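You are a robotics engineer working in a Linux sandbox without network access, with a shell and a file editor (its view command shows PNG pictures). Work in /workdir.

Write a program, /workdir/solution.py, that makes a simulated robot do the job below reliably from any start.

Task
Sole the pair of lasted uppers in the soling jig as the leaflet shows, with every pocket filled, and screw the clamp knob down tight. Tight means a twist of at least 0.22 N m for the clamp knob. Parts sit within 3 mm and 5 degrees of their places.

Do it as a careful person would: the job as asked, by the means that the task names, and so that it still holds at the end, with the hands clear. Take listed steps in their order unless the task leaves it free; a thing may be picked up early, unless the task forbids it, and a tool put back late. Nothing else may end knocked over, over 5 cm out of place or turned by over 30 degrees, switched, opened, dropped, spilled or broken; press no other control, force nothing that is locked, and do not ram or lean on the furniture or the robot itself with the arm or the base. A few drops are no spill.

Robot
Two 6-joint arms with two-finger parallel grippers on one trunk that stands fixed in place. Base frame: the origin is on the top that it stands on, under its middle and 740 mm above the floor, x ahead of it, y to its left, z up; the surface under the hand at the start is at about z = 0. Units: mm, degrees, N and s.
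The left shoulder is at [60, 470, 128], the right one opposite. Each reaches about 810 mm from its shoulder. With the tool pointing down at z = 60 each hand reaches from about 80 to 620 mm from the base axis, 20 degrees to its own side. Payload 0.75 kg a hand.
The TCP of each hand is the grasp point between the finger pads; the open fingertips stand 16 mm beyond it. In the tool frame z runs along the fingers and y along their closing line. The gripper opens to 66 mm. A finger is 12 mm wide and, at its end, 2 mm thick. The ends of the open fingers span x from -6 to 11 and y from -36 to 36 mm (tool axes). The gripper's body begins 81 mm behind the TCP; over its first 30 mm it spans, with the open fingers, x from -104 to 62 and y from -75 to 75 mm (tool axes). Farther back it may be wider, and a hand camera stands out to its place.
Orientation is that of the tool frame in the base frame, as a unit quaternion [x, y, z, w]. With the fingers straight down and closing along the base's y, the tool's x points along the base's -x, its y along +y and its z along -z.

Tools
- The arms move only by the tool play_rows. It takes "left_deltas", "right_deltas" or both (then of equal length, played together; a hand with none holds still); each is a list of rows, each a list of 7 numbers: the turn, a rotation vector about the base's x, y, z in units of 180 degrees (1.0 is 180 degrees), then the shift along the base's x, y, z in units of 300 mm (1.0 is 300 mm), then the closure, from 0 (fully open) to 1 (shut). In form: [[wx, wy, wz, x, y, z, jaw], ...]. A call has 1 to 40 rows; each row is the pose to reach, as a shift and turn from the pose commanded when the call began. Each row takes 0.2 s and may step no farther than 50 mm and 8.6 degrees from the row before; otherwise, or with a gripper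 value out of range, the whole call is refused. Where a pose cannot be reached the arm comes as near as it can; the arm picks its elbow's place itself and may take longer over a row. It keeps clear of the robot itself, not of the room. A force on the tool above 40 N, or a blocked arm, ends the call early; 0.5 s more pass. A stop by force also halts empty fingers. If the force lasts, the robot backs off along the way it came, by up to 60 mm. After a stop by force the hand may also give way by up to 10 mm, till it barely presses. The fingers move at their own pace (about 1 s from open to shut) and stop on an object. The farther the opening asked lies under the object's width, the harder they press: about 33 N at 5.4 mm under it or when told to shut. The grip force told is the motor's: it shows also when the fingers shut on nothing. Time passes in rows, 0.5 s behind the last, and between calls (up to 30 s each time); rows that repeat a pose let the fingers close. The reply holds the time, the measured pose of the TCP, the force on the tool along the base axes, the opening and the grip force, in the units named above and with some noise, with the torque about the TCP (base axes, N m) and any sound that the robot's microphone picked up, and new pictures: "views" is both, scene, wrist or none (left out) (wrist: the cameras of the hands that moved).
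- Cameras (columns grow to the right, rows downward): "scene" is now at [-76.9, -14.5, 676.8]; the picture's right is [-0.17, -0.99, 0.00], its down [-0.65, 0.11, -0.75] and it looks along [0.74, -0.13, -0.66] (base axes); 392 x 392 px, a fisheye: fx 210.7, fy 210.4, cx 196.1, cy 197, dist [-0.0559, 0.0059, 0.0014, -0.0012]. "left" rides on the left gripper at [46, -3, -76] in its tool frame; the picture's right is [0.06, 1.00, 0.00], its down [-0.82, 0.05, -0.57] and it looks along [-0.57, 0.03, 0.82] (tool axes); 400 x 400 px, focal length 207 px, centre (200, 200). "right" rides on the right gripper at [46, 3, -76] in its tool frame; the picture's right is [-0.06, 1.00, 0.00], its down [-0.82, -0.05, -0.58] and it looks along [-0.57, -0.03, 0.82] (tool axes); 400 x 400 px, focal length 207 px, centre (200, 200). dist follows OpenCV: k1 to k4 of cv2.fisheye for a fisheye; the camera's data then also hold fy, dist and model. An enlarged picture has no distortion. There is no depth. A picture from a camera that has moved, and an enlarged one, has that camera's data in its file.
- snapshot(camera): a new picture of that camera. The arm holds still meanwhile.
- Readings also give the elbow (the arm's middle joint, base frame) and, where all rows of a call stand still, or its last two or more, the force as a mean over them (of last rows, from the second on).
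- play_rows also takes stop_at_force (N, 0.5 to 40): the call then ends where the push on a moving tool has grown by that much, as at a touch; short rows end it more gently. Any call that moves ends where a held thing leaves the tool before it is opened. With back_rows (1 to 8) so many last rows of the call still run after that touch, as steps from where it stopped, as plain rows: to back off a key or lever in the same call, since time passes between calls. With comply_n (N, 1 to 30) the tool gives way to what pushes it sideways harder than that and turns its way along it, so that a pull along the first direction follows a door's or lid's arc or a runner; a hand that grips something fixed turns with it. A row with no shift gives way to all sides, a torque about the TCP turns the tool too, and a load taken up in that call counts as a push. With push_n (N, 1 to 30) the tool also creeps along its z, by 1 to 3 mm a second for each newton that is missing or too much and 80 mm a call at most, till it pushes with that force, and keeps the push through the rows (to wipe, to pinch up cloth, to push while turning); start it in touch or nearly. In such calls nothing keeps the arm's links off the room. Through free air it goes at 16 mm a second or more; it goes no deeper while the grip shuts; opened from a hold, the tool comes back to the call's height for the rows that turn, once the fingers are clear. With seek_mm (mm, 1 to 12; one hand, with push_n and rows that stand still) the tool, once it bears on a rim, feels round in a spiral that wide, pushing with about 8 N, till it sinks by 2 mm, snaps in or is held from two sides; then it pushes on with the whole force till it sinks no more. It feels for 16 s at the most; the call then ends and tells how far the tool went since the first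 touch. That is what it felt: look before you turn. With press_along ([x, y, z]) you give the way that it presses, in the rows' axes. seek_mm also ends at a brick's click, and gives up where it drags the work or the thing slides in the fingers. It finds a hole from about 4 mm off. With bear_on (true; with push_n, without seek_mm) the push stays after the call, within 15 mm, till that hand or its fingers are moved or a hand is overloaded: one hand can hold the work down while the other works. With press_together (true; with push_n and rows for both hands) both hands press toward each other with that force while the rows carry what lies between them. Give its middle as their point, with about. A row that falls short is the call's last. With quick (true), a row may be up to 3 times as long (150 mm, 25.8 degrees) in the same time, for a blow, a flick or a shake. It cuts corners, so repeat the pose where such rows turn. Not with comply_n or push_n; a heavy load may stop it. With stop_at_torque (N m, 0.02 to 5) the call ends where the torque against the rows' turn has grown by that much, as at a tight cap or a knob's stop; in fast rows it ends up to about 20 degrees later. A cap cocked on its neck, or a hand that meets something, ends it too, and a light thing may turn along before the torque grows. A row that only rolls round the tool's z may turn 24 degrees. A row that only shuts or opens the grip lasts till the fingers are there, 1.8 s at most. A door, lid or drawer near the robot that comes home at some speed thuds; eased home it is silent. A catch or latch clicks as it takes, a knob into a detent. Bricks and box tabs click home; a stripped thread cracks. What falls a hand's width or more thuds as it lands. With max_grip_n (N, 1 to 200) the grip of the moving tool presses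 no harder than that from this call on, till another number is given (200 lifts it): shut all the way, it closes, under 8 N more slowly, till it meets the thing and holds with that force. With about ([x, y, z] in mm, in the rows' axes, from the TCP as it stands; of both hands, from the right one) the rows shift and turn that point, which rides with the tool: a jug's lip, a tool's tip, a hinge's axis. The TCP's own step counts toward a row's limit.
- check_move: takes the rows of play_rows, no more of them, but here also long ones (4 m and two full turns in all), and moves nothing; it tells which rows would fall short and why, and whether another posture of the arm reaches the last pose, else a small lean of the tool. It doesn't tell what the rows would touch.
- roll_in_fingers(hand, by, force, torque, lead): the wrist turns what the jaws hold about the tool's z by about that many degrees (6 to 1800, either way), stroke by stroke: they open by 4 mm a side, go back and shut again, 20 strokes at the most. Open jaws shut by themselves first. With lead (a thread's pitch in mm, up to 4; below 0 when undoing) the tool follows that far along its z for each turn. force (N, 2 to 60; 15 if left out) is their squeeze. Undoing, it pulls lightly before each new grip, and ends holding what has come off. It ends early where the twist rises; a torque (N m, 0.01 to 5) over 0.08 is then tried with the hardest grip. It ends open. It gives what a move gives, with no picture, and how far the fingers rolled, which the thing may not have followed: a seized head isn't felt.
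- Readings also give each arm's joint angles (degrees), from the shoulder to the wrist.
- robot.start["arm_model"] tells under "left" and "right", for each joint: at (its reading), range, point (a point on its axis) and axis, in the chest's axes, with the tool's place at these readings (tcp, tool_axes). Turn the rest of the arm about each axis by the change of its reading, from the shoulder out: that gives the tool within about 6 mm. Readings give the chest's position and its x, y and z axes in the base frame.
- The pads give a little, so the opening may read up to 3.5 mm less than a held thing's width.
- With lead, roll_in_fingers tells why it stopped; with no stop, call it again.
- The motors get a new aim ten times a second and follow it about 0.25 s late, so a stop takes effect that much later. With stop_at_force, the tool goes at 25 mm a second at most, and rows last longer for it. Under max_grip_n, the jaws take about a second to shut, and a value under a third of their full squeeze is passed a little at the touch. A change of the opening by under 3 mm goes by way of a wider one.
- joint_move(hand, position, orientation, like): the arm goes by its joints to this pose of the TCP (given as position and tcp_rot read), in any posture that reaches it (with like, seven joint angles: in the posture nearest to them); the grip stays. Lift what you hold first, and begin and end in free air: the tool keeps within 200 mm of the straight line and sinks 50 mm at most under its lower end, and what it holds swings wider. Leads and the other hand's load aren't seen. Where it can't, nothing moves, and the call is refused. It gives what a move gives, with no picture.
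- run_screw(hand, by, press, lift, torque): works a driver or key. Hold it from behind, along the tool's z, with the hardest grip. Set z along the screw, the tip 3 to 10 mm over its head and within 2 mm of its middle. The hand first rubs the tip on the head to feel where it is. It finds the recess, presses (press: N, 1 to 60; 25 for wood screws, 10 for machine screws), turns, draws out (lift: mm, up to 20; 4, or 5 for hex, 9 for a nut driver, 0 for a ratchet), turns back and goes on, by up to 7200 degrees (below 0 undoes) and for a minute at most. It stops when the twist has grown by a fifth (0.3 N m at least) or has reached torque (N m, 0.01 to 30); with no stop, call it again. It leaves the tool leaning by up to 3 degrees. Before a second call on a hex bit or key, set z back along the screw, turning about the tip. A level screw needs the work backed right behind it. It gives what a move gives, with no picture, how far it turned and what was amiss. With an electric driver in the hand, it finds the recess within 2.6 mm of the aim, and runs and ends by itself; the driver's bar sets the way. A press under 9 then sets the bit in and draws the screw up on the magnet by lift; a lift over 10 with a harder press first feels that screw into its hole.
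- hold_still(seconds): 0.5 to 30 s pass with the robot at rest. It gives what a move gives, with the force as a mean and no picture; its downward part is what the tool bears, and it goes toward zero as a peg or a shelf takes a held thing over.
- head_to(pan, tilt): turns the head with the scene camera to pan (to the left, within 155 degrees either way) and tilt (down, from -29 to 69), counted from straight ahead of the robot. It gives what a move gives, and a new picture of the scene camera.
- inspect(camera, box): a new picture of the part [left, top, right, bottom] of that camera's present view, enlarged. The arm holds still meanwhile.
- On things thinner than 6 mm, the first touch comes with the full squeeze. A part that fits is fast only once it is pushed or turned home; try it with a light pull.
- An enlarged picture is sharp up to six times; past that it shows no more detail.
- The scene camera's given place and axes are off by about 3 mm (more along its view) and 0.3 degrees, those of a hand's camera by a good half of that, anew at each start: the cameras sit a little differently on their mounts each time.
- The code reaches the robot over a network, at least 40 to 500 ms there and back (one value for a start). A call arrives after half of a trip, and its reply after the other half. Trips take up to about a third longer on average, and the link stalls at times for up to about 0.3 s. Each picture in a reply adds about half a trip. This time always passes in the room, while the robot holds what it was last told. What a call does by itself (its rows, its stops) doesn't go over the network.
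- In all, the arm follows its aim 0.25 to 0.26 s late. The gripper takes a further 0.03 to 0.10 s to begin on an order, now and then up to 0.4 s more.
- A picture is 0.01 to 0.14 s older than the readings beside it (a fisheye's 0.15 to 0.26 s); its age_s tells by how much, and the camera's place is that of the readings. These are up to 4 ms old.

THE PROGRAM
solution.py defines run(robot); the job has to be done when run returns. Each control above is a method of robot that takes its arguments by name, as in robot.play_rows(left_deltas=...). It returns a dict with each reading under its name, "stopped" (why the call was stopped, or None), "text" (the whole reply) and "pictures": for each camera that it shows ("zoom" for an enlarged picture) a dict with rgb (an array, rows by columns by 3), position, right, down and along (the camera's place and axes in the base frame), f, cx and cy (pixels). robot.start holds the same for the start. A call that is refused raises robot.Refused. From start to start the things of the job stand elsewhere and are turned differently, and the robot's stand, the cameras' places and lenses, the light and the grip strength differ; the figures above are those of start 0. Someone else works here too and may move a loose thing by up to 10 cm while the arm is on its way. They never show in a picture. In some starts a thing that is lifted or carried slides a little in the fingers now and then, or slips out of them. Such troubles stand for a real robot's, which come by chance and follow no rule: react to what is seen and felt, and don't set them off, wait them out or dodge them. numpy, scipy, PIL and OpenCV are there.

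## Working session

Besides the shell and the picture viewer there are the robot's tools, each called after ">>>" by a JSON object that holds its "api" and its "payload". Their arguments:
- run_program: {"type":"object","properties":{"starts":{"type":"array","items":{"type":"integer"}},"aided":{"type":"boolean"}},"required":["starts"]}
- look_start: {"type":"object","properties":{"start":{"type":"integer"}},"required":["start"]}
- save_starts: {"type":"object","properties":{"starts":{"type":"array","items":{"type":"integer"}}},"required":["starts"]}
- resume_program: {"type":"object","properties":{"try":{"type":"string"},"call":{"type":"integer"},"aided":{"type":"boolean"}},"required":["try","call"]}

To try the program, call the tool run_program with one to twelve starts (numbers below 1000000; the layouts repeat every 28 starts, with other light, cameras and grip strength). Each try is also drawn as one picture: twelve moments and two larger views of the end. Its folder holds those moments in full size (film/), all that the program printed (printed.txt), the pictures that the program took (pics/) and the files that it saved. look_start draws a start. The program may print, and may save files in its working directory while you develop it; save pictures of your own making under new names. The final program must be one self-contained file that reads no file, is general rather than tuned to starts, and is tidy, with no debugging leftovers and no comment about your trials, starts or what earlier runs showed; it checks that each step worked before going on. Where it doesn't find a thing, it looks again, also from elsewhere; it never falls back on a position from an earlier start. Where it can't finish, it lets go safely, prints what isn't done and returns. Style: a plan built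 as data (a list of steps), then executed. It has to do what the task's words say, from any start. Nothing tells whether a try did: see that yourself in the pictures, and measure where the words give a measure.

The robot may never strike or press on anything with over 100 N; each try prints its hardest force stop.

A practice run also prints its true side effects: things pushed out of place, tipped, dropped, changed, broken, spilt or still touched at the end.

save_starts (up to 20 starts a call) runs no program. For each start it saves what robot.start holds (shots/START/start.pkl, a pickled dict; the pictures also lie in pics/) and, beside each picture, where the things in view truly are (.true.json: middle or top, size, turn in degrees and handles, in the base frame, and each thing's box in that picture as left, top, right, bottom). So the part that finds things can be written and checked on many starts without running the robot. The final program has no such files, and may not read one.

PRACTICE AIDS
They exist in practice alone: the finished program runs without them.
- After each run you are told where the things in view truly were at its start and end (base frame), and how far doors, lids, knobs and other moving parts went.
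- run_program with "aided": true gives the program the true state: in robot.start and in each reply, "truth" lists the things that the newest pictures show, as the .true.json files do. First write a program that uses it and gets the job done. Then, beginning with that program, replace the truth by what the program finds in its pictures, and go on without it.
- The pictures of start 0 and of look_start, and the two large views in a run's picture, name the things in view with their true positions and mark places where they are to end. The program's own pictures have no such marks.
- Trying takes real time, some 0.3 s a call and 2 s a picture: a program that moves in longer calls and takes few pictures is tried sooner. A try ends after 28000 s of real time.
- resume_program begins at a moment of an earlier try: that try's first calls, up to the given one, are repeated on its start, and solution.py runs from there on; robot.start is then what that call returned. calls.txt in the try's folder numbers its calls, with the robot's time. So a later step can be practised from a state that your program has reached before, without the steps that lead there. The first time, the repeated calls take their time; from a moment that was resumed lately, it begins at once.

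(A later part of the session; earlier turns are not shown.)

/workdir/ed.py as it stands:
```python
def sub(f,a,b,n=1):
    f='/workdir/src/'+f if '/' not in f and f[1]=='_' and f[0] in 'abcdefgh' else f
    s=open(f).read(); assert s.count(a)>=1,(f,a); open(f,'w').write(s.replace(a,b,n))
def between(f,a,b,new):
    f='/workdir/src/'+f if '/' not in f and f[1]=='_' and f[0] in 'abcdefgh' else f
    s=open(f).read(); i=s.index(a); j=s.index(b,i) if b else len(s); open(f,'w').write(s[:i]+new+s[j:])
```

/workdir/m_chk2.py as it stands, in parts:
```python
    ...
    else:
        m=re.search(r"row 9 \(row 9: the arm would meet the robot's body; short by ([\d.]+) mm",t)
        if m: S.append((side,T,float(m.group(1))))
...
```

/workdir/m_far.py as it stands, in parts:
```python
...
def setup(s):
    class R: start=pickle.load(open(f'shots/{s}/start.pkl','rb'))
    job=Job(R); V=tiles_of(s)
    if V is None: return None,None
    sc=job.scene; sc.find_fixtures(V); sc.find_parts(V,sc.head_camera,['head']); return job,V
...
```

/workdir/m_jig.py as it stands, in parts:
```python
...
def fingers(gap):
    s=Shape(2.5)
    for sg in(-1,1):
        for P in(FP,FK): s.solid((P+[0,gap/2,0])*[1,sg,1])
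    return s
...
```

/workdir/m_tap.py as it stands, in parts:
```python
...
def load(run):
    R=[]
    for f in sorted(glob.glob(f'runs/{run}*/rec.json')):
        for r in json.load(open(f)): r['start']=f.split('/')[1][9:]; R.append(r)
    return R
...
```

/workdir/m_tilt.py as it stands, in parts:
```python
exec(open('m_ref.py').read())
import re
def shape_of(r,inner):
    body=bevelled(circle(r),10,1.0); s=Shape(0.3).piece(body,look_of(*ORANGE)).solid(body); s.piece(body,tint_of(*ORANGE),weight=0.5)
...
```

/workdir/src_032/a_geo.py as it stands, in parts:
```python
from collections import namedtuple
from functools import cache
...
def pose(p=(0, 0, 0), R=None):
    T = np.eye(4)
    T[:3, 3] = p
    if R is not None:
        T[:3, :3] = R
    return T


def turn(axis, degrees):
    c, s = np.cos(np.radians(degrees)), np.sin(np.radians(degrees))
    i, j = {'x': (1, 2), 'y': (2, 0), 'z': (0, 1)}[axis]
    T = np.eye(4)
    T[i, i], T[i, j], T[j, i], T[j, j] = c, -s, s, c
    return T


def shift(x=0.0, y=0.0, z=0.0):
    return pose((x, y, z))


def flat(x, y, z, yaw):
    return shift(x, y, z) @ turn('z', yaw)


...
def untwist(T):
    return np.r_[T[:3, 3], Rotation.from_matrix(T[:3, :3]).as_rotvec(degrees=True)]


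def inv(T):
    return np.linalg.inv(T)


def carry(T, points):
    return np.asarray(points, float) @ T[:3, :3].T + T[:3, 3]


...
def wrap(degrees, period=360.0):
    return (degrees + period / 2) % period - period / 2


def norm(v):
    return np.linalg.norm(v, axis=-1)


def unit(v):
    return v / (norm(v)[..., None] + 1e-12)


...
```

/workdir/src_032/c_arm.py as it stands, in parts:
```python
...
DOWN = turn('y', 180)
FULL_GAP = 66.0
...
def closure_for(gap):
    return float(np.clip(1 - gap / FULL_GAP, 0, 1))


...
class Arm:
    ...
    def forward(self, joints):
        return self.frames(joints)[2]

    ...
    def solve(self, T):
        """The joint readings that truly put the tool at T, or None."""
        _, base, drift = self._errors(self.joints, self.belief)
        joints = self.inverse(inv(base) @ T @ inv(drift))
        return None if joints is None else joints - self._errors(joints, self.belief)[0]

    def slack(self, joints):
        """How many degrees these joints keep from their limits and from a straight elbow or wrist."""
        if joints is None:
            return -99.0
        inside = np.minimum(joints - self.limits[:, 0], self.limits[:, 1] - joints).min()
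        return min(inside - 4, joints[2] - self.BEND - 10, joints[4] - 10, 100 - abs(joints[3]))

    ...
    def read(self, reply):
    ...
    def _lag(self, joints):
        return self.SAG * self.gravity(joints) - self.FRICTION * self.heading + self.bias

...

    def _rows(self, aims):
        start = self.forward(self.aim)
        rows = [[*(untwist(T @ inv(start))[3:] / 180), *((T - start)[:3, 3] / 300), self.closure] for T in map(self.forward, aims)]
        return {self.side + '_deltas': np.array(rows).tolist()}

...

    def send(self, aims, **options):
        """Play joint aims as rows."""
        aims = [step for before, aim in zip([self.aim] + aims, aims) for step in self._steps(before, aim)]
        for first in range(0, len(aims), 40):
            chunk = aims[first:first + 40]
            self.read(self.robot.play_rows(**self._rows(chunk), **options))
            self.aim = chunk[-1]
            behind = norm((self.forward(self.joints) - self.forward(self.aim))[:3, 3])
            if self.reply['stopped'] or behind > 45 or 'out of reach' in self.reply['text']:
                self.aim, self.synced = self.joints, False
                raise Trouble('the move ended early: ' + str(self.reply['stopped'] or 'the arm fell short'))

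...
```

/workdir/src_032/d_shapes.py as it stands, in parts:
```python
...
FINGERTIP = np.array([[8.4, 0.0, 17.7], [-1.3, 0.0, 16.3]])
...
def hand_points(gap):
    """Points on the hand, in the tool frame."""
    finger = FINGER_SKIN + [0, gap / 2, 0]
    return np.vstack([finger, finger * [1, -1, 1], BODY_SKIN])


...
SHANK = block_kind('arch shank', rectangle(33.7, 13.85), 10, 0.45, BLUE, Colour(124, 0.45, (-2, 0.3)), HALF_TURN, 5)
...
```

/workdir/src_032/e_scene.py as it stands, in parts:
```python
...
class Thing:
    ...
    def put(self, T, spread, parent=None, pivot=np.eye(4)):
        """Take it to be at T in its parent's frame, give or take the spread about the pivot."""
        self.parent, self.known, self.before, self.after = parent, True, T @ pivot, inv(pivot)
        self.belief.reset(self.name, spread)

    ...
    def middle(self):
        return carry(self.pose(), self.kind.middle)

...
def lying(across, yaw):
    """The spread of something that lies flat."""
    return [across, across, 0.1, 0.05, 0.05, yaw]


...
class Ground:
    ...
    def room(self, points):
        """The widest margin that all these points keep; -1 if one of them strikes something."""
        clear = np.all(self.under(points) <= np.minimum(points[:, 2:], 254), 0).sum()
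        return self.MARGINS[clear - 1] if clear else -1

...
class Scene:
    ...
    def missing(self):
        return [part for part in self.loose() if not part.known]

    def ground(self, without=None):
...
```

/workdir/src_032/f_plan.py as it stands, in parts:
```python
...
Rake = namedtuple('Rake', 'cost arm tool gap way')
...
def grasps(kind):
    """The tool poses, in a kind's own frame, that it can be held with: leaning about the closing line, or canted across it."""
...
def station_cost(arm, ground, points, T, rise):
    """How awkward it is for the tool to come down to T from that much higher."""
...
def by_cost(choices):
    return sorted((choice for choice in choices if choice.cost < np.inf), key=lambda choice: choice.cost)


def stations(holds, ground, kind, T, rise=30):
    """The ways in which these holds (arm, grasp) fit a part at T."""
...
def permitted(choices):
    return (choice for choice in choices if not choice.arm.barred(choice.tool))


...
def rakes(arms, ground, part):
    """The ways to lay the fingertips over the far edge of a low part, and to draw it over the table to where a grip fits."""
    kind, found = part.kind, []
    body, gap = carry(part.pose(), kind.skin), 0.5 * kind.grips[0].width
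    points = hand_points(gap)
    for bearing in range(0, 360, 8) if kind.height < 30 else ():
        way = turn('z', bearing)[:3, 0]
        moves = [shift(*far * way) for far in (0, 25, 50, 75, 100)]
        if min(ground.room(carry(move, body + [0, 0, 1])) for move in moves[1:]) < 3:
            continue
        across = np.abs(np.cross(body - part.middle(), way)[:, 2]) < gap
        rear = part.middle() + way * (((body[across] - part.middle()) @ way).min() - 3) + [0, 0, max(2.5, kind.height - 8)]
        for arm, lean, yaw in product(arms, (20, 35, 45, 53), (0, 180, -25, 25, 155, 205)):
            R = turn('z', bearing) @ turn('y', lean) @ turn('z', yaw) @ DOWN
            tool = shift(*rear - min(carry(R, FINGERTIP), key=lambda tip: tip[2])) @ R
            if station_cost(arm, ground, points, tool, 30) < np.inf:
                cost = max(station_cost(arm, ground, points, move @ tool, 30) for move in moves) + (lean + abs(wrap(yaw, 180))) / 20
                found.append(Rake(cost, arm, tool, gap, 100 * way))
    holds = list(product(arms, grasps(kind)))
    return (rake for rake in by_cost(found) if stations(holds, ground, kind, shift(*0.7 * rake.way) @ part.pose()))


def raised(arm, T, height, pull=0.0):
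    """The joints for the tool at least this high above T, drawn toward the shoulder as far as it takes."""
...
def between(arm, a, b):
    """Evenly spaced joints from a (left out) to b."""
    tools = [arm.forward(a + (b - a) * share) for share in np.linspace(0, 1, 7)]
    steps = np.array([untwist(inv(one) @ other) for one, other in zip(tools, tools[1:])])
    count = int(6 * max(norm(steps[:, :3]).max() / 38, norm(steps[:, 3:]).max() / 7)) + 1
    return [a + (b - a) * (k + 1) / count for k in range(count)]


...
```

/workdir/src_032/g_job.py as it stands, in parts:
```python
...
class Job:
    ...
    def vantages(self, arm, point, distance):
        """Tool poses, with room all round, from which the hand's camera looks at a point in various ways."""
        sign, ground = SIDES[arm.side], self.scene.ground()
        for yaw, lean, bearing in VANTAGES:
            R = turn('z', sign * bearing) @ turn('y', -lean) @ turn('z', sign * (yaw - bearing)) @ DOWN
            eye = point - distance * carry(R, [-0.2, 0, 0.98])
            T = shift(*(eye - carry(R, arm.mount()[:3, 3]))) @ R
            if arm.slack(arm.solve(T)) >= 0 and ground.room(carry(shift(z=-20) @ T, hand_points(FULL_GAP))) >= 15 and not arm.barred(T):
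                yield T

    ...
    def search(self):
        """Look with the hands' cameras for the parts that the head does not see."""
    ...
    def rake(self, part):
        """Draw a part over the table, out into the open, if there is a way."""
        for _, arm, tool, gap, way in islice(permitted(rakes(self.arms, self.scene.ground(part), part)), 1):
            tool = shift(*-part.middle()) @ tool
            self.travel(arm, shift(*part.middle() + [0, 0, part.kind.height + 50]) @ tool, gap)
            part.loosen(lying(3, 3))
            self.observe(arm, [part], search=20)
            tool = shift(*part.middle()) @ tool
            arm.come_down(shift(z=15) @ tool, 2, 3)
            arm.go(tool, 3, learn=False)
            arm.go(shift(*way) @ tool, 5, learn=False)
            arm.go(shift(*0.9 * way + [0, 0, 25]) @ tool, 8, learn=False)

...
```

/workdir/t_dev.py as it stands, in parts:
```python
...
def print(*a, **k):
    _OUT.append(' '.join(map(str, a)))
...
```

```bash
cd /workdir && cut -c1-260 runs/033_start10/out.txt | sed -n '/PART/,$p' | sed 's/ degrees; no clear.*posture[^'"'"']*//; s/short by //g; s/; [a-z ]*'"'"'/'"'"'/g; s/  */ /g' | head -80
```

```text
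PART arch shank 5 [ 107. -356. -0.] 92
122
 2.8 w 14 z [ 0.01 -0.21 -0.98] x [ 0. -1. 0.2] [ 72. -20. 155. -3. 56. -15.] ['row 8, 9 (row 8: body; 31.0 mm and ', 'row 7, 8, 9 (row 7: body; 18.0 mm a']
 3.3 w 14 z [ 0.01 -0.34 -0.94] x [ 0. -0.9 0.3] [ 75. -13. 151. -5. 61. -12.] ['ok', 'row 7, 8, 9 (row 7: body; 17.0 mm a']
 4.9 w 14 z [ 0.02 -0.47 -0.88] x [ 0. -0.9 0.5] [ 77. -5. 147. -6. 66. -9.] ['ok', 'row 7, 8, 9 (row 7: body; 17.0 mm a']
 6.2 w 14 z [-0.13 -0.21 -0.97] x [ 0.1 -1. 0.2] [ 63. -17. 153. 3. 58. -29.] ['row 9 (row 9: body; 14.0 mm and 0.0', 'row 7, 8, 9 (row 7: body; 12.0 mm a']
 6.4 w 14 z [-0.13 -0.11 -0.98] x [ 0. -1. 0.1] [ 59. -22. 156. 6. 55. -35.] ['row 8, 9 (row 8: body; 21.0 mm and ', 'row 7, 8, 9 (row 7: body; 12.0 mm a']
 6.6 w 34 z [-0.34 -0.01 -0.94] x [-0.9 -0. 0.3] [ 40. -17. 155. 16. 58. 31.] ['row 7, 8, 9 (row 7: body; 15.0 mm a', 'row 7, 8, 9 (row 7: body; 17.0 mm a']
 7.1 w 14 z [ 0.02 -0.59 -0.81] x [ 0. -0.8 0.6] [ 78. 2. 143. -6. 71. -7.] ['ok', 'row 7, 8, 9 (row 7: body; 16.0 mm a']
 7.2 w 14 z [ 0. -0.1 -0.99] x [ 0. -1. 0.1] [ 69. -26. 158. -1. 53. -20.] ['row 8, 9 (row 8: body; 42.0 mm and ', 'row 7, 8, 9 (row 7: body; 18.0 mm a']
 7.3 w 14 z [-0.12 -0.35 -0.93] x [ 0.1 -0.9 0.3] [ 67. -11. 149. 0. 63. -24.] ['ok', 'row 7, 8, 9 (row 7: body; 11.0 mm a']
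 7.5 w 34 z [-0.47 -0.02 -0.88] x [ 0.9 0. -0.5] [ 36. -12. 152. 19. 64. -155.] ['row 6, 7, 8, 9 (row 6: joint 6 at its end (1 is at the shoulder)', 'row 6, 7, 8, 9 (row 6: joint 6 at its end (1 is at the shoulder)']
 7.6 w 14 z [ 0.14 -0.34 -0.93] x [-0. -0.9 0.3] [ 83. -14. 152. -10. 61. 2.] ['row 9 (row 9: body; 21.0 mm and 0.0', 'row 7, 8, 9 (row 7: body; 22.0 mm a']
 8.9 w 14 z [-0.11 -0.47 -0.87] x [ 0.1 -0.9 0.5] [ 70. -4. 145. -2. 67. -20.] ['ok', 'row 7, 8, 9 (row 7: body; 10.0 mm a']
 9.7 w 14 z [ 0.01 -0.34 -0.94] x [ 0. -0.9 0.3] [ 75. -13. 151. -5. 62. -12.] ['ok', 'row 7, 8, 9 (row 7: body; 15.0 mm a']
 10.6 w 14 z [-0.36 -0.22 -0.91] x [-0.1 1. -0.2] [ 49. -10. 150. 10. 64. 131.] ['row 9 (row 9: body; 7.0 mm and 0.0 ', 'row 8, 9 (row 8: body; 40.0 mm and ']
 11.3 w 14 z [ 0.02 -0.47 -0.88] x [ 0. -0.9 0.5] [ 77. -6. 146. -6. 66. -9.] ['ok', 'row 7, 8, 9 (row 7: body; 13.0 mm a']
 12.2 w 14 z [ 0.36 -0.33 -0.87] x [-0.1 -0.9 0.3] [ 98. -11. 153. -19. 62. 25.] ['row 7, 8, 9 (row 7: body; 29.0 mm a', 'row 7, 8, 9 (row 7: body; 33.0 mm a']
 13.1 w 14 z [-0.19 -0.59 -0.78] x [-0.2 0.8 -0.6] [ 68. 3. 141. -1. 74. 154.] ['ok', 'row 8, 9 (row 8: body; 42.0 mm and ']
 14.0 w 14 z [-0.25 -0.11 -0.96] x [ 0.1 -1. 0.1] [ 52. -18. 154. 11. 58. -45.] ['row 9 (row 9: body; 18.0 mm and 0.0', 'row 7, 8, 9 (row 7: body; 7.0 mm an']
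 15.2 w 14 z [-0.23 -0.35 -0.91] x [ 0.1 -0.9 0.3] [ 61. -7. 147. 4. 65. -33.] ['ok', 'row 7, 8, 9 (row 7: body; 6.0 mm an']
 15.9 w 14 z [-0.37 0.2 -0.91] x [-0. -1. -0.2] [ 27. -20. 159. 26. 58. -76.] ['row 8, 9 (row 8: body; 15.0 mm and ', 'row 8, 9 (row 8: body; 34.0 mm and ']
 16.9 w 14 z [-0.21 -0.48 -0.85] x [ 0.2 -0.9 0.5] [ 65. -1. 144. 2. 69. -29.] ['ok', 'row 7, 8, 9 (row 7: body; 5.0 mm an']
 17.5 w 14 z [ 0.13 -0.58 -0.8 ] x [-0.1 -0.8 0.6] [ 84. 1. 143. -10. 71. 3.] ['ok', 'row 7, 8, 9 (row 7: body; 20.0 mm a']
 18.6 w 14 z [ 0.36 -0.33 -0.87] x [-0.1 -0.9 0.3] [ 98. -11. 153. -19. 62. 25.] ['row 7, 8, 9 (row 7: body; 29.0 mm a', 'row 7, 8, 9 (row 7: body; 33.0 mm a']
 20.5 w 14 z [ 0.35 -0.46 -0.82] x [-0.1 -0.9 0.4] [ 95. -3. 149. -17. 66. 23.] ['ok', 'row 7, 8, 9 (row 7: body; 33.0 mm a']
PART cushion pad 12 [ 147. -371. -0.] 4
150
 1.9 w 18 z [-0.1 -0.01 -0.99] x [-1. -0.1 0.1] [ 39. -24. 157. 6. 52. 34.] ['row 7, 8, 9 (row 7: body; 16.0 mm a', 'row 7, 8, 9 (row 7: body; 17.0 mm a']
 2.1 w 18 z [-0.1 -0.03 -0.99] x [-0.9 -0.3 0.1] [ 41. -23. 156. 5. 52. 22.] ['row 7, 8, 9 (row 7: body; 16.0 mm a', 'row 7, 8, 9 (row 7: body; 16.0 mm a']
 2.1 w 18 z [-0.02 -0.1 -0.99] x [-0.2 -1. 0.1] [ 51. -23. 157. -2. 52. -24.] ['row 9 (row 9: body; 17.0 mm and 0.0', 'row 7, 8, 9 (row 7: body; 12.0 mm a']
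 2.1 w 18 z [ 0.01 -0.1 -0.99] x [ 0.1 -1. 0.1] [ 53. -24. 157. -3. 52. -36.] ['row 7, 8, 9 (row 7: body; 13.0 mm a', 'row 7, 8, 9 (row 7: body; 15.0 mm a']
 2.2 w 18 z [-0.14 -0.16 -0.98] x [-0.6 -0.7 0.2] [ 46. -17. 152. 1. 56. -1.] ['ok', 'ok']
 2.2 w 18 z [-0.17 -0.12 -0.98] x [-0.8 -0.5 0.2] [ 42. -17. 153. 4. 56. 9.] ['ok', 'row 7, 8, 9 (row 7: body; 15.0 mm a']
 2.2 w 18 z [-0.09 -0.19 -0.98] x [-0.4 -0.9 0.2] [ 50. -17. 153. -1. 56. -10.] ['ok', 'ok']
 2.2 w 18 z [-0.2 -0.07 -0.98] x [-0.9 -0.3 0.2] [ 38. -18. 153. 7. 56. 18.] ['row 7, 8, 9 (row 7: body; 15.0 mm a', 'row 7, 8, 9 (row 7: body; 16.0 mm a']
 2.2 w 18 z [-0.04 -0.2 -0.98] x [-0.2 -1. 0.2] [ 54. -18. 153. -4. 55. -19.] ['ok', 'row 7, 8, 9 (row 7: body; 12.0 mm a']
 2.2 w 18 z [-0.21 -0.01 -0.98] x [-1. -0.1 0.2] [ 34. -19. 154. 9. 55. 27.] ['row 7, 8, 9 (row 7: body; 16.0 mm a', 'row 7, 8, 9 (row 7: body; 17.0 mm a']
 2.2 w 18 z [ 0.01 -0.21 -0.98] x [ 0.1 -1. 0.2] [ 58. -19. 155. -7. 55. -29.] ['row 7, 8, 9 (row 7: body; 13.0 mm a', 'row 7, 8, 9 (row 7: body; 15.0 mm a']
 3.2 w 18 z [-0.32 -0.11 -0.94] x [-0.9 -0.3 0.3] [ 35. -11. 149. 9. 61. 14.] ['row 7, 8, 9 (row 7: body; 12.0 mm a', 'row 7, 8, 9 (row 7: body; 15.0 mm a']
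 4.0 w 18 z [ 0.07 -0.2 -0.98] x [ 0.3 -0.9 0.2] [ 61. -21. 156. -9. 54. -39.] ['row 7, 8, 9 (row 7: body; 17.0 mm a', 'row 7, 8, 9 (row 7: body; 17.0 mm a']
 5.3 w 18 z [ 0.15 -0.44 -0.88] x [-0.3 0.8 -0.5] [ 72. -10. 151. -16. 64. 156.] ['row 7, 8, 9 (row 7: body; 16.0 mm a', 'row 7, 8, 9 (row 7: body; 16.0 mm a']
 7.1 w 18 z [-0.12 -0.58 -0.81] x [-0.2 -0.8 0.6] [ 61. 3. 141. -8. 71. -9.] ['ok', 'row 7, 8, 9 (row 7: body; 7.0 mm an']
 7.7 w 18 z [-0.44 -0.15 -0.88] x [ 0.8 0.3 -0.5] [ 34. -5. 145. 10. 67. -168.] ['row 6, 7, 8, 9 (row 6: joint 6 at its end (1 is at the shoulder)', 'row 6, 7, 8, 9 (row 6: joint 6 at its end (1 is at the shoulder)']
 8.5 w 18 z [ 0.01 -0.1 -0.99] x [ 0.1 -1. 0.1] [ 53. -25. 157. -3. 52. -36.] ['row 7, 8, 9 (row 7: body; 11.0 mm a', 'row 7, 8, 9 (row 7: body; 11.0 mm a']
 8.8 w 18 z [-0.07 -0.08 -0.99] x [-0.7 -0.7 0.1] [ 46. -23. 156. 2. 53. -1.] ['ok', 'row 9 (row 9: body; 13.0 mm and 0.0']
 9.6 w 18 z [-0.07 -0.34 -0.94] x [-0.2 -0.9 0.3] [ 57. -12. 149. -6. 61. -15.] ['ok', 'row 7, 8, 9 (row 7: body; 7.0 mm an']
 10.6 w 18 z [-0.56 -0.19 -0.81] x [ 0.8 0.3 -0.6] [ 32. 2. 141. 10. 72. -170.] ['row 6, 7, 8, 9 (row 6: joint 6 at its end (1 is at the shoulder)', 'row 6, 7, 8, 9 (row 6: joint 6 at its end (1 is at the shoulder)']
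 11.7 w 18 z [ 0.02 -0.34 -0.94] x [-0.1 0.9 -0.3] [ 61. -15. 151. -10. 61. 157.] ['row 7, 8, 9 (row 7: body; 9.0 mm an', 'row 7, 8, 9 (row 7: body; 11.0 mm a']
 13.4 w 18 z [-0.39 -0.44 -0.81] x [-0.5 -0.6 0.6] [ 47. 4. 139. 1. 73. 0.] ['ok', 'ok']
 13.6 w 18 z [ 0.33 -0.49 -0.81] x [ 0.4 -0.7 0.6] [ 84. -5. 150. -22. 66. -22.] ['row 7, 8, 9 (row 7: body; 17.0 mm a', 'row 7, 8, 9 (row 7: body; 17.0 mm a']
 14.7 w 18 z [-0.42 0.21 -0.88] x [ 0.8 -0.4 -0.5] [ 15. -13. 152. 23. 63. -150.] ['row 7, 8, 9 (row 7: body; 11.0 mm a', 'row 7, 8, 9 (row 7: body; 11.0 mm a']
PART press cap 16 [ 51. -326. 0.] 33
136
 2.5 w 28 z [-0.17 -0.11 -0.98] x [-0.8 -0.5 0.2] [ 77. -19. 154. 12. 54. 39.] ['row 8, 9 (row 8: body; 39.0 mm and ', 'row 7, 8, 9 (row 7: body; 18.0 mm a']
 2.8 w 28 z [-0.09 -0.06 -0.99] x [-0.8 -0.5 0.1] [ 83. -23. 157. 8. 51. 48.] ['row 7, 8, 9 (row 7: body; 7.0 mm an', 'row 7, 8, 9 (row 7: body; 20.0 mm a']
 2.8 w 28 z [-0.17 -0.11 -0.98] x [ 0.8 0.5 -0.2] [ 79. -21. 155. 12. 54. -139.] ['row 6, 7, 8, 9 (row 6: joint 6 at its end (1 is at the shoulder)', 'row 6, 7, 8, 9 (row 6: joint 6 at its end (1 is at the shoulder)']
 3.3 w 28 z [-0.29 -0.19 -0.94] x [-0.8 -0.5 0.3] [ 71. -13. 151. 16. 58. 30.] ['row 9 (row 9: body; 25.0 mm and 0.0', 'row 7, 8, 9 (row 7: body; 16.0 mm a']
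 3.3 w 28 z [-0.29 -0.19 -0.94] x [ 0.8 0.5 -0.3] [ 72. -15. 152. 17. 59. -149.] ['row 6, 7, 8, 9 (row 6: joint 6 at its end (1 is at the shoulder)', 'row 6, 7, 8, 9 (row 6: joint 6 at its end (1 is at the shoulder)']
 4.1 w 28 z [-0.09 -0.06 -0.99] x [ 0.8 0.5 -0.1] [ 85. -25. 157. 8. 51. -130.] ['row 6, 7, 8, 9 (row 6: joint 6 at its end (1 is at the shoulder)', 'row 6, 7, 8, 9 (row 6: joint 6 at its end (1 is at the shoulder)']
 4.9 w 28 z [-0.39 -0.26 -0.88] x [-0.7 -0.5 0.5] [ 66. -6. 148. 19. 63. 24.] ['ok', 'row 7, 8, 9 (row 7: body; 15.0 mm a']
 5.2 w 49 z [-0. -0. -1.] x [ 0.5 -0.8 0. ] [ 92. -27. 158. 2. 48. -29.] ['row 8, 9 (row 8: body; 24.0 mm and ', 'row 7, 8, 9 (row 7: body; 8.0 mm an']
 5.2 w 49 z [ 0.06 -0.09 -0.99] x [ 0.5 -0.8 0.1] [ 96. -22. 155. -2. 51. -23.] ['row 8, 9 (row 8: body; 8.0 mm and 0', 'row 7, 8, 9 (row 7: body; 5.0 mm an']
 5.2 w 28 z [-0.39 -0.26 -0.88] x [ 0.7 0.5 -0.5] [ 67. -8. 149. 19. 64. -155.] ['row 6, 7, 8, 9 (row 6: joint 6 at its end (1 is at the shoulder)', 'row 6, 7, 8, 9 (row 6: joint 6 at its end (1 is at the shoulder)']
 5.6 w 49 z [ 0.11 -0.17 -0.98] x [ 0.5 -0.8 0.2] [ 99. -16. 152. -4. 55. -18.] ['row 9 (row 9: body; 18.0 mm and 0.0', 'row 8, 9 (row 8: body; 36.0 mm and ']
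 7.0 w 28 z [-0. -0. -1.] x [-0.8 -0.5 0. ] [ 90. -27. 159. 2. 48. 59.] ['row 7, 8, 9 (row 7: body; 16.0 mm a', 'row 7, 8, 9 (row 7: body; 20.0 mm a']
 7.4 w 28 z [-0.36 -0.08 -0.93] x [-0.8 -0.6 0.3] [ 64. -16. 154. 22. 57. 18.] ['row 8, 9 (row 8: body; 27.0 mm and ', 'row 7, 8, 9 (row 7: body; 18.0 mm a']
 8.4 w 28 z [ 0.31 -0.1 -0.94] x [0.8 0.6 0.2] [114. -17. 154. -15. 58. -88.] ['row 6, 7, 8, 9 (row 6: joint 6 at its end (1 is at the shoulder)', 'row 6, 7, 8, 9 (row 6: joint 6 at its end (1 is at the shoulder)']
 9.1 w 49 z [-0.12 -0.08 -0.99] x [ 0.5 -0.8 0. ] [ 82. -23. 155. 9. 53. -44.] ['row 8, 9 (row 8: body; 7.0 mm and 0', 'row 8, 9 (row 8: body; 32.0 mm and ']
 9.8 w 28 z [ 0.12 -0.37 -0.92] x [-0.9 -0.5 0.1] [ 96. -7. 145. -3. 64. 69.] ['row 9 (row 9: body; 18.0 mm and 0.0', 'row 8, 9 (row 8: body; 41.0 mm and ']
 10.3 w 28 z [ 0.37 -0.19 -0.91] x [-0.8 -0.6 -0.2] [113. -11. 149. -15. 63. 91.] ['row 8, 9 (row 8: body; 41.0 mm and ', 'row 7, 8, 9 (row 7: body; 4.0 mm an']
 10.6 w 49 z [ 0.26 -0.39 -0.88] x [-0.5 0.7 -0.5] [104. -5. 144. -8. 67. 168.] ['ok', 'ok']
 11.1 w 28 z [-0.43 -0.41 -0.8 ] x [-0.7 -0.4 0.6] [ 68. 2. 142. 17. 70. 29.] ['ok', 'row 7, 8, 9 (row 7: body; 5.0 mm an']
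 11.3 w 28 z [-0.43 -0.41 -0.8 ] x [ 0.7 0.4 -0.6] [ 68. 1. 142. 17. 71. -150.] ['row 6, 7, 8, 9 (row 6: joint 6 at its end (1 is at the shoulder)', 'row 6, 7, 8, 9 (row 6: joint 6 at its end (1 is at the shoulder)']
 12.2 w 49 z [-0.02 -0.42 -0.91] x [-0.6 0.7 -0.3] [ 89. -7. 144. 3. 67. 144.] ['ok', 'ok']
 13.0 w 28 z [-0.21 -0.53 -0.82] x [ 0.8 0.3 -0.4] [ 81. 1. 139. 10. 73. -130.] ['row 6, 7, 8, 9 (row 6: joint 6 at its end (1 is at the shoulder)', 'row 6, 7, 8, 9 (row 6: joint 6 at its end (1 is at the shoulder)']
 14.4 w 49 z [ 0.23 -0.55 -0.8 ] x [ 0.5 -0.6 0.6] [101. 5. 138. -5. 74. -19.] ['ok', 'ok']
 16.1 w 49 z [ 0.5 -0.38 -0.78] x [ 0.3 -0.8 0.6] [116. 3. 141. -15. 72. 10.] ['ok', 'row 7, 8, 9 (row 7: body; 19.0 mm a']
END calls 175 t 81.7 real 115
```

```bash
cd /workdir && cat m_one.py; cat m_plan.py; python - <<'EOF'
import pickle,numpy as np
np.set_printoptions(precision=1,suppress=True)
L=pickle.load(open('/workdir/runs/032_start1/log.pkl','rb'))
for l in L:
    if l.get('step')=='right arch shank': print(l['n'], l['joints'].round(), l['tool'][:3,3], l['tool'][:3,2].round(2), l['tool'][:3,0].round(2), l['things']['arch shank 5'][1][:3,3], l['things']['leaflet'][1][:3,3])
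EOF
```

```text
exec(open('m_far.py').read().split("if __name__")[0])
job,V=setup(1); job.robot.check_move=lambda **k: {'text':''}
p=job.scene.missing()[0]
for P in (flat(696.7,-292.5,0,-69.2),flat(701.6,-272.8,0,106),flat(715,-330,0,20)):
  p.put(P,lying(1,1)); t0=time.time(); g=job.scene.ground(p); R=list(islice(rakes(job.arms,g,p),4)); print(len(R),time.time()-t0)
  for r in R[:4]: print(round(r.cost,1),r.arm.side,r.tool[:3,3].round(),r.tool[:3,0].round(2),round(tilt_of(r.tool@DOWN)),r.way.round(),g.room(carry(r.tool,hand_points(r.gap))),r.arm.slack(r.arm.solve(r.tool)).round())
exec(open('m_far.py').read().split("if __name__")[0])
for s in map(int,sys.argv[1:]):
    job,V=setup(s)
    if not job: continue
    job.robot.check_move=lambda **k: {'text':''}
    for p in job.scene.missing(): p.put(flat(696.7,-292.5,0,-69.2),lying(1,1))
    print('start',s,[p.name for p in job.scene.parts if not p.known],flush=True)
    for step in PLAN[1:-3]:
        t0=time.time()
        try:
          for leg in range(3):
            part,c,spot=job.choose(step); T=part.pose()@turn('z',c.turn)@c.grasp.tool; g=job.scene.ground(part); P=hand_points(c.grasp.width+5)
            W=(spot if spot is not None else shift(z=5.6*sinks(step))@job.placed[step.base].pose()@step.seat)@turn('z',c.place_turn)@c.grasp.tool
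            if spot is not None or c.cost>9: print(f'  {step.name:17s} {c.arm.side:5s} cost {c.cost:4.1f} lean {np.degrees(np.arccos(-T[2,2])):2.0f} cant {np.degrees(np.arcsin(T[2,1])):3.0f} x {c.grasp.tool[0,3]:.0f} w {c.grasp.width:.0f} room {g.room(carry(T,P))},{g.room(carry(W,P))} slack {c.arm.slack(c.arm.solve(T)):.0f},{c.arm.slack(c.arm.solve(W)):.0f}',T[:2,3].round(),'' if spot is None else f'RELAY {spot[:2,3]}',f'{time.time()-t0:.1f}s',flush=True)
            if spot is None: break
            part.put(spot,lying(1,1))
        except Trouble as e: print('  ',step.name,'TROUBLE',e,flush=True); part=[p for p in job.scene.loose(step.kind)][0]
        part.put(step.seat,lying(1,1),job.placed[step.base]); part.done=True; job.placed[step.name]=part
45 [  5.  44.  67.  58.  42. -76.] [ 691.8 -289.8   76. ] [ 0.5  0.6 -0.6] [-0.4 -0.5 -0.8] [ 697.1 -293.3    0. ] [544.9 -49.2   0.3]
46 [   7.   41.   50.   17.   71. -131.] [ 650.5 -338.6  119.2] [ 0.2  0.3 -0.9] [ 0.8 -0.6 -0. ] [ 688.5 -303.3    1.1] [544.9 -49.2   0.3]
47 [   7.   41.   50.   17.   71. -131.] [ 650.5 -338.6  119.2] [ 0.2  0.3 -0.9] [ 0.8 -0.6 -0. ] [ 688.5 -303.3    1.1] [544.9 -49.2   0.3]
48 [   7.   41.   50.   17.   71. -131.] [ 650.5 -338.6  119.2] [ 0.2  0.3 -0.9] [ 0.8 -0.6 -0. ] [ 688.5 -303.3    1.1] [544.9 -49.2   0.3]
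50 [ 9. 34. 66. 12. 56. 40.] [ 642.9 -338.2  115.4] [ 0.4  0.2 -0.9] [-0.8  0.5 -0.2] [ 694.2 -298.3   -0.1] [544.9 -49.2   0.3]
51 [  6.  41.  73.  60.  33. -73.] [ 694.5 -298.7   79.1] [ 0.6  0.6 -0.6] [-0.4 -0.4 -0.8] [ 694. -298.    0.] [544.9 -49.2   0.3]
52 [  9.  39.  65.  26.  44. 157.] [ 680.6 -308.3   92.3] [ 0.5  0.4 -0.8] [0.8 0.3 0.6] [ 694.2 -299.     0. ] [544.9 -49.2   0.3]
53 [ 10.  42.  71.  23.  32. 164.] [ 681.3 -307.2   34.9] [ 0.5  0.3 -0.8] [0.8 0.2 0.6] [ 693.5 -299.4   -0. ] [544.9 -49.2   0.3]
54 [ 55.  -3. 120.   2.  61. -75.] [ 240.5 -208.6   96.5] [ 0.  0. -1.] [ 0.7 -0.7 -0. ] [ 246.2 -210.     0. ] [544.9 -49.2   0.3]
55 [ 55.   4. 125.   2.  49. -76.] [ 242.6 -207.6   34.8] [-0.  0. -1.] [ 0.7 -0.7 -0. ] [ 246.3 -209.7   -0. ] [544.9 -49.2   0.3]
56 [ 47.  36.  65.   2.  78. 142.] [414.6 -83.7  83.3] [-0.  0. -1.] [0. 1. 0.] [414.4 -81.8  62. ] [544.9 -49.2   0.3]
57 [ 47.  36.  65.   2.  78. 142.] [414.6 -83.7  83.3] [-0.  0. -1.] [0. 1. 0.] [414.4 -81.9  61.8] [544.9 -49.2   0.3]
58 [ 47.  36.  65.   2.  78. 142.] [414.6 -83.7  83.3] [-0.  0. -1.] [0. 1. 0.] [414.4 -81.9  61.8] [544.9 -49.2   0.3]
59 [ 47.  37.  66.   2.  75. 141.] [417.8 -83.9  62.5] [-0.  0. -1.] [-0.  1.  0.] [417.7 -82.1  41.2] [544.9 -49.2   0.3]
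60 [ 47.  37.  68.   2.  73. 141.] [417.5 -84.4  50.6] [ 0.  0. -1.] [-0.  1.  0.] [417.5 -82.6  29.4] [544.9 -49.2   0.3]
61 [ 47.  37.  68.   2.  73. 141.] [417.5 -84.4  50.6] [ 0.  0. -1.] [-0.  1.  0.] [417.5 -82.6  29.4] [544.9 -49.2   0.3]
62 [ 47.  37.  68.   2.  73. 141.] [417.5 -84.4  50.6] [ 0.  0. -1.] [-0.  1.  0.] [417.5 -82.6  29.4] [544.9 -49.2   0.3]
```

```bash
cd /workdir && python - <<'EOF'
from ed import *
between('c_arm.py', "    def _rows(self, aims):", "    def send(self", '''    def _rows(self, aims, closure):
        start, spin, rows = self.forward(self.aim), np.zeros(3), []
        for T in map(self.forward, aims):
            short = untwist(T @ inv(start))[3:]
            spin = min(short, short - 360 * unit(short), key=lambda turned: norm(turned - spin))
            rows.append([*(spin / 180), *((T - start)[:3, 3] / 300), closure])
        return {self.side + '_deltas': np.array(rows).tolist()}

    def barred(self, T, gap):
        """Whether the robot keeps the tool from coming down to T, or a little beyond, as too near to its own body."""
        for post, far in ((self.shoulder[:2], 235), (np.zeros(2), 150)):
            if norm(post - T[:2, 3]) < far:
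                descent = [self.solve(shift(*(3 * unit(post - T[:2, 3])), z) @ T) for z in (90, 45, 15, -3)]
                if any(joints is None for joints in descent):
                    return True
                path = [*np.linspace(self.joints, descent[0], 7)[1:], *descent[1:]]
                answer = self.robot.check_move(**self._rows([joints - self._lag(joints) for joints in path], closure_for(gap)))
                return bool(re.search(r'fall short: row [\\d, ]*[6-9]', answer['text']))
        return False

''')
sub('c_arm.py', "self.robot.play_rows(**self._rows(chunk), **options)", "self.robot.play_rows(**self._rows(chunk, self.closure), **options)")
sub('a_geo.py', "from collections import namedtuple", "import re\nfrom collections import namedtuple")
sub('f_plan.py', "if not choice.arm.barred(choice.tool))", "if not choice.arm.barred(choice.tool, choice.grasp.width + 12))")
sub('g_job.py', "and not arm.barred(T):", "and not arm.barred(T, FULL_GAP):")
sub('g_job.py', "islice(permitted(rakes(self.arms, self.scene.ground(part), part)), 1)", "islice(rakes(self.arms, self.scene.ground(part), part), 1)")
sub('f_plan.py', """    return (rake for rake in by_cost(found) if stations(holds, ground, kind, shift(*0.7 * rake.way) @ part.pose()))
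""", """    return (rake for rake in by_cost(found)
            if not rake.arm.barred(rake.tool, gap) and stations(holds, ground, kind, shift(*0.7 * rake.way) @ part.pose()))
""")
EOF
grep -n "def unit" -A4 src/a_geo.py; head -20 m_far.py; cat > m_one2.py <<'EOF'
exec(open('m_far.py').read().split("if __name__")[0])
job,V=setup(1); job.robot.check_move=lambda **k: {'text':''}
p=job.scene.missing()[0]
import itertools
for P in (flat(695,-295,0,-70),flat(697,-293,0,-69.2),flat(693.5,-299.4,0,-71)):
  p.put(P,lying(1,1)); g=job.scene.ground(p); arm=job.arms[1]; print(P[:2,3])
  for grip in SHANK.grips:
    for lean in range(-48,49,4):
      for cant in range(-32,33,4):
        drop = grip.width * np.tan(np.radians(abs(cant))); lower_tip = min(grip.tips, 10 - 2.2 - drop)
        if lower_tip<1.0: continue
        R = turn('z', grip.yaw) @ DOWN @ turn('x', cant) @ turn('y', lean); tips = carry(R, FINGERTIP)
        tool = shift(grip.x, grip.y, lower_tip + drop / 2) @ shift(*-tips.mean(0)[:2], -tips[:, 2].min()) @ R
        for a in (0,180):
          T=P@turn('z',a)@tool; r=g.room(carry(T,hand_points(grip.width+5))); s=arm.slack(arm.solve(T))
          if r>=0 and s>-3 and grip.tips==5: print('  w',round(grip.width),'lean',lean,'cant',cant,a,'room',r,'slack',round(s),'tip',round(lower_tip,1))
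EOF
python mk.py && python m_one2.py | tail -60
```

```text
76:def unit(v):
77-    return v / (norm(v)[..., None] + 1e-12)
78-
79-
80-def circle(radius, count=24, x=0.0, y=0.0):
exec(open('dev.py').read())
def mkview(d):
    v=View.__new__(View); v.__dict__.update(d); v.rgb=v.rgb.astype(np.float32); return v
def tiles_of(s):
    for f in sorted(glob.glob(f'runs/*_start{s}/log.pkl'))[::-1]:
        if int(f[5:8])<12: continue
        d=pickle.load(open(f,'rb'))
        if isinstance(d,dict):
            if f[5:8]=='012': return [View(p) for p in d['pics']]
        else:
            t=[l for l in d if l['n']==-1]
            if t: return [mkview(t) for t in t[0]['tiles']]
def setup(s):
    class R: start=pickle.load(open(f'shots/{s}/start.pkl','rb'))
    job=Job(R); V=tiles_of(s)
    if V is None: return None,None
    sc=job.scene; sc.find_fixtures(V); sc.find_parts(V,sc.head_camera,['head']); return job,V
if __name__=='__main__':
  for s in map(int,sys.argv[1:]):
    job,V=setup(s)
1914 lines
[ 695. -295.]
[ 697. -293.]
[ 693.5 -299.4]
  w 14 lean 8 cant -24 0 room 0 slack 12 tip 1.6
```

```bash
cd /workdir && python - <<'EOF'
from ed import *
sub('f_plan.py', """        rear = part.middle() + way * (((body[across] - part.middle()) @ way).min() - 3) + [0, 0, max(2.5, kind.height - 8)]
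""", """        rear = part.middle() + way * (((body[across] - part.middle()) @ way).min() - 2)
""")
sub('f_plan.py', """            tool = shift(*rear - min(carry(R, FINGERTIP), key=lambda tip: tip[2])) @ R
""", """            fingers = carry(R, points)
            lift = max(2.0, kind.height - 8) - fingers[:, 2].min()
            tool = shift(*rear - way * (fingers[fingers[:, 2] + lift < kind.height - 1] @ way).max() + [0, 0, lift]) @ R
""")
EOF
python mk.py && sed -i 's/flat(696.7,-292.5,0,-69.2),/flat(696.7,-292.5,0,-69.2),flat(695,-295,0,-70),flat(698,-290,0,-72),/' m_one.py && python m_one.py
```

```text
1916 lines
0 0.23787426948547363
0 0.23761487007141113
0 0.23458647727966309
0 0.18158483505249023
0 0.2609562873840332
```

```bash
cd /workdir && python - <<'EOF'
from ed import *
between('f_plan.py', "def rakes(arms", "def raised(", '''def rakes(arms, ground, part):
    """The ways to set the fingertips down behind a low part, and to draw it over the table to where a grip fits."""
    kind, found = part.kind, []
    body, gap = carry(part.pose(), kind.skin), 0.3 * kind.grips[0].width
    points = hand_points(gap)
    for bearing in range(0, 360, 12) if kind.height < 30 else ():
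        way, aside = turn('z', bearing)[:3, :2].T
        moves = [shift(*far * way) for far in (0, 25, 50, 75, 100)]
        if min(ground.room(carry(move, body + [0, 0, 1])) for move in moves[1:]) < 3:
            continue
        for askew, lean, yaw in product((0, -24, 24, -48, 48, -72, 72), (20, 35, 45, 53), (0, 180, -25, 25, 155, 205)):
            R = turn('z', bearing + askew) @ turn('y', lean) @ turn('z', yaw) @ DOWN
            tool = shift(*part.middle() + [0, 0, max(2.0, kind.height - 7)] - min(carry(R, points), key=lambda point: point[2])) @ R
            fingers = carry(tool, points)
            gaps = fingers[fingers[:, 2] < kind.height, None] - body
            tool = shift(*-way * (2 + (gaps @ way)[np.abs(gaps @ aside) < 4].max())) @ tool
            for arm in arms:
                if station_cost(arm, ground, points, tool, 30) < np.inf:
                    cost = max(station_cost(arm, ground, points, move @ tool, 30) for move in moves)
                    found.append(Rake(cost + (lean + abs(askew) + abs(wrap(yaw, 180))) / 20, arm, tool, gap, 100 * way))
    holds = list(product(arms, grasps(kind)))
    return (rake for rake in by_cost(found)
            if not rake.arm.barred(rake.tool, gap) and stations(holds, ground, kind, shift(*0.7 * rake.way) @ part.pose()))


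''')
EOF
python mk.py && python m_one.py
```

```text
1916 lines
3 2.9629392623901367
9.7 right [ 713. -296.   17.] [0.27 0.72 0.64] 45 [-98. -21.   0.] 2 15.0
11.0 right [ 711. -292.   20.] [-0.4  -0.45 -0.8 ] 53 [-91. -41.   0.] 1 14.0
15.4 right [ 706. -286.   21.] [-0.47 -0.53 -0.71] 45 [-67. -74.   0.] 0 13.0
4 3.305501699447632
7.4 right [ 704. -288.   21.] [-0.47 -0.53 -0.71] 45 [-67. -74.   0.] 2 14.0
8.0 right [ 709. -295.   20.] [-0.4  -0.45 -0.8 ] 53 [-91. -41.   0.] 3 14.0
8.1 right [ 711. -298.   17.] [0.27 0.72 0.64] 45 [-98. -21.   0.] 4 16.0
9.8 right [ 705. -292.   17.] [0.74 0.19 0.64] 45 [-91. -41.   0.] 2 14.0
2 2.7936267852783203
11.7 right [ 714. -293.   17.] [0.27 0.72 0.64] 45 [-98. -21.   0.] 1 15.0
17.0 right [ 713. -290.   20.] [-0.4  -0.45 -0.8 ] 53 [-91. -41.   0.] 0 13.0
0 1.8008294105529785
4 3.4910686016082764
7.6 right [ 711. -314.   20.] [-0.49 -0.35 -0.8 ] 53 [-10. -99.   0.] 15 16.0
7.7 right [ 709. -318.   17.] [0.66 0.48 0.57] 35 [-10. -99.   0.] 4 14.0
8.0 right [ 713. -313.   21.] [-0.57 -0.42 -0.71] 45 [-10. -99.   0.] 4 16.0
8.1 right [ 717. -313.   17.] [0.77 0.03 0.64] 45 [-50. -87.   0.] 4 15.0
```

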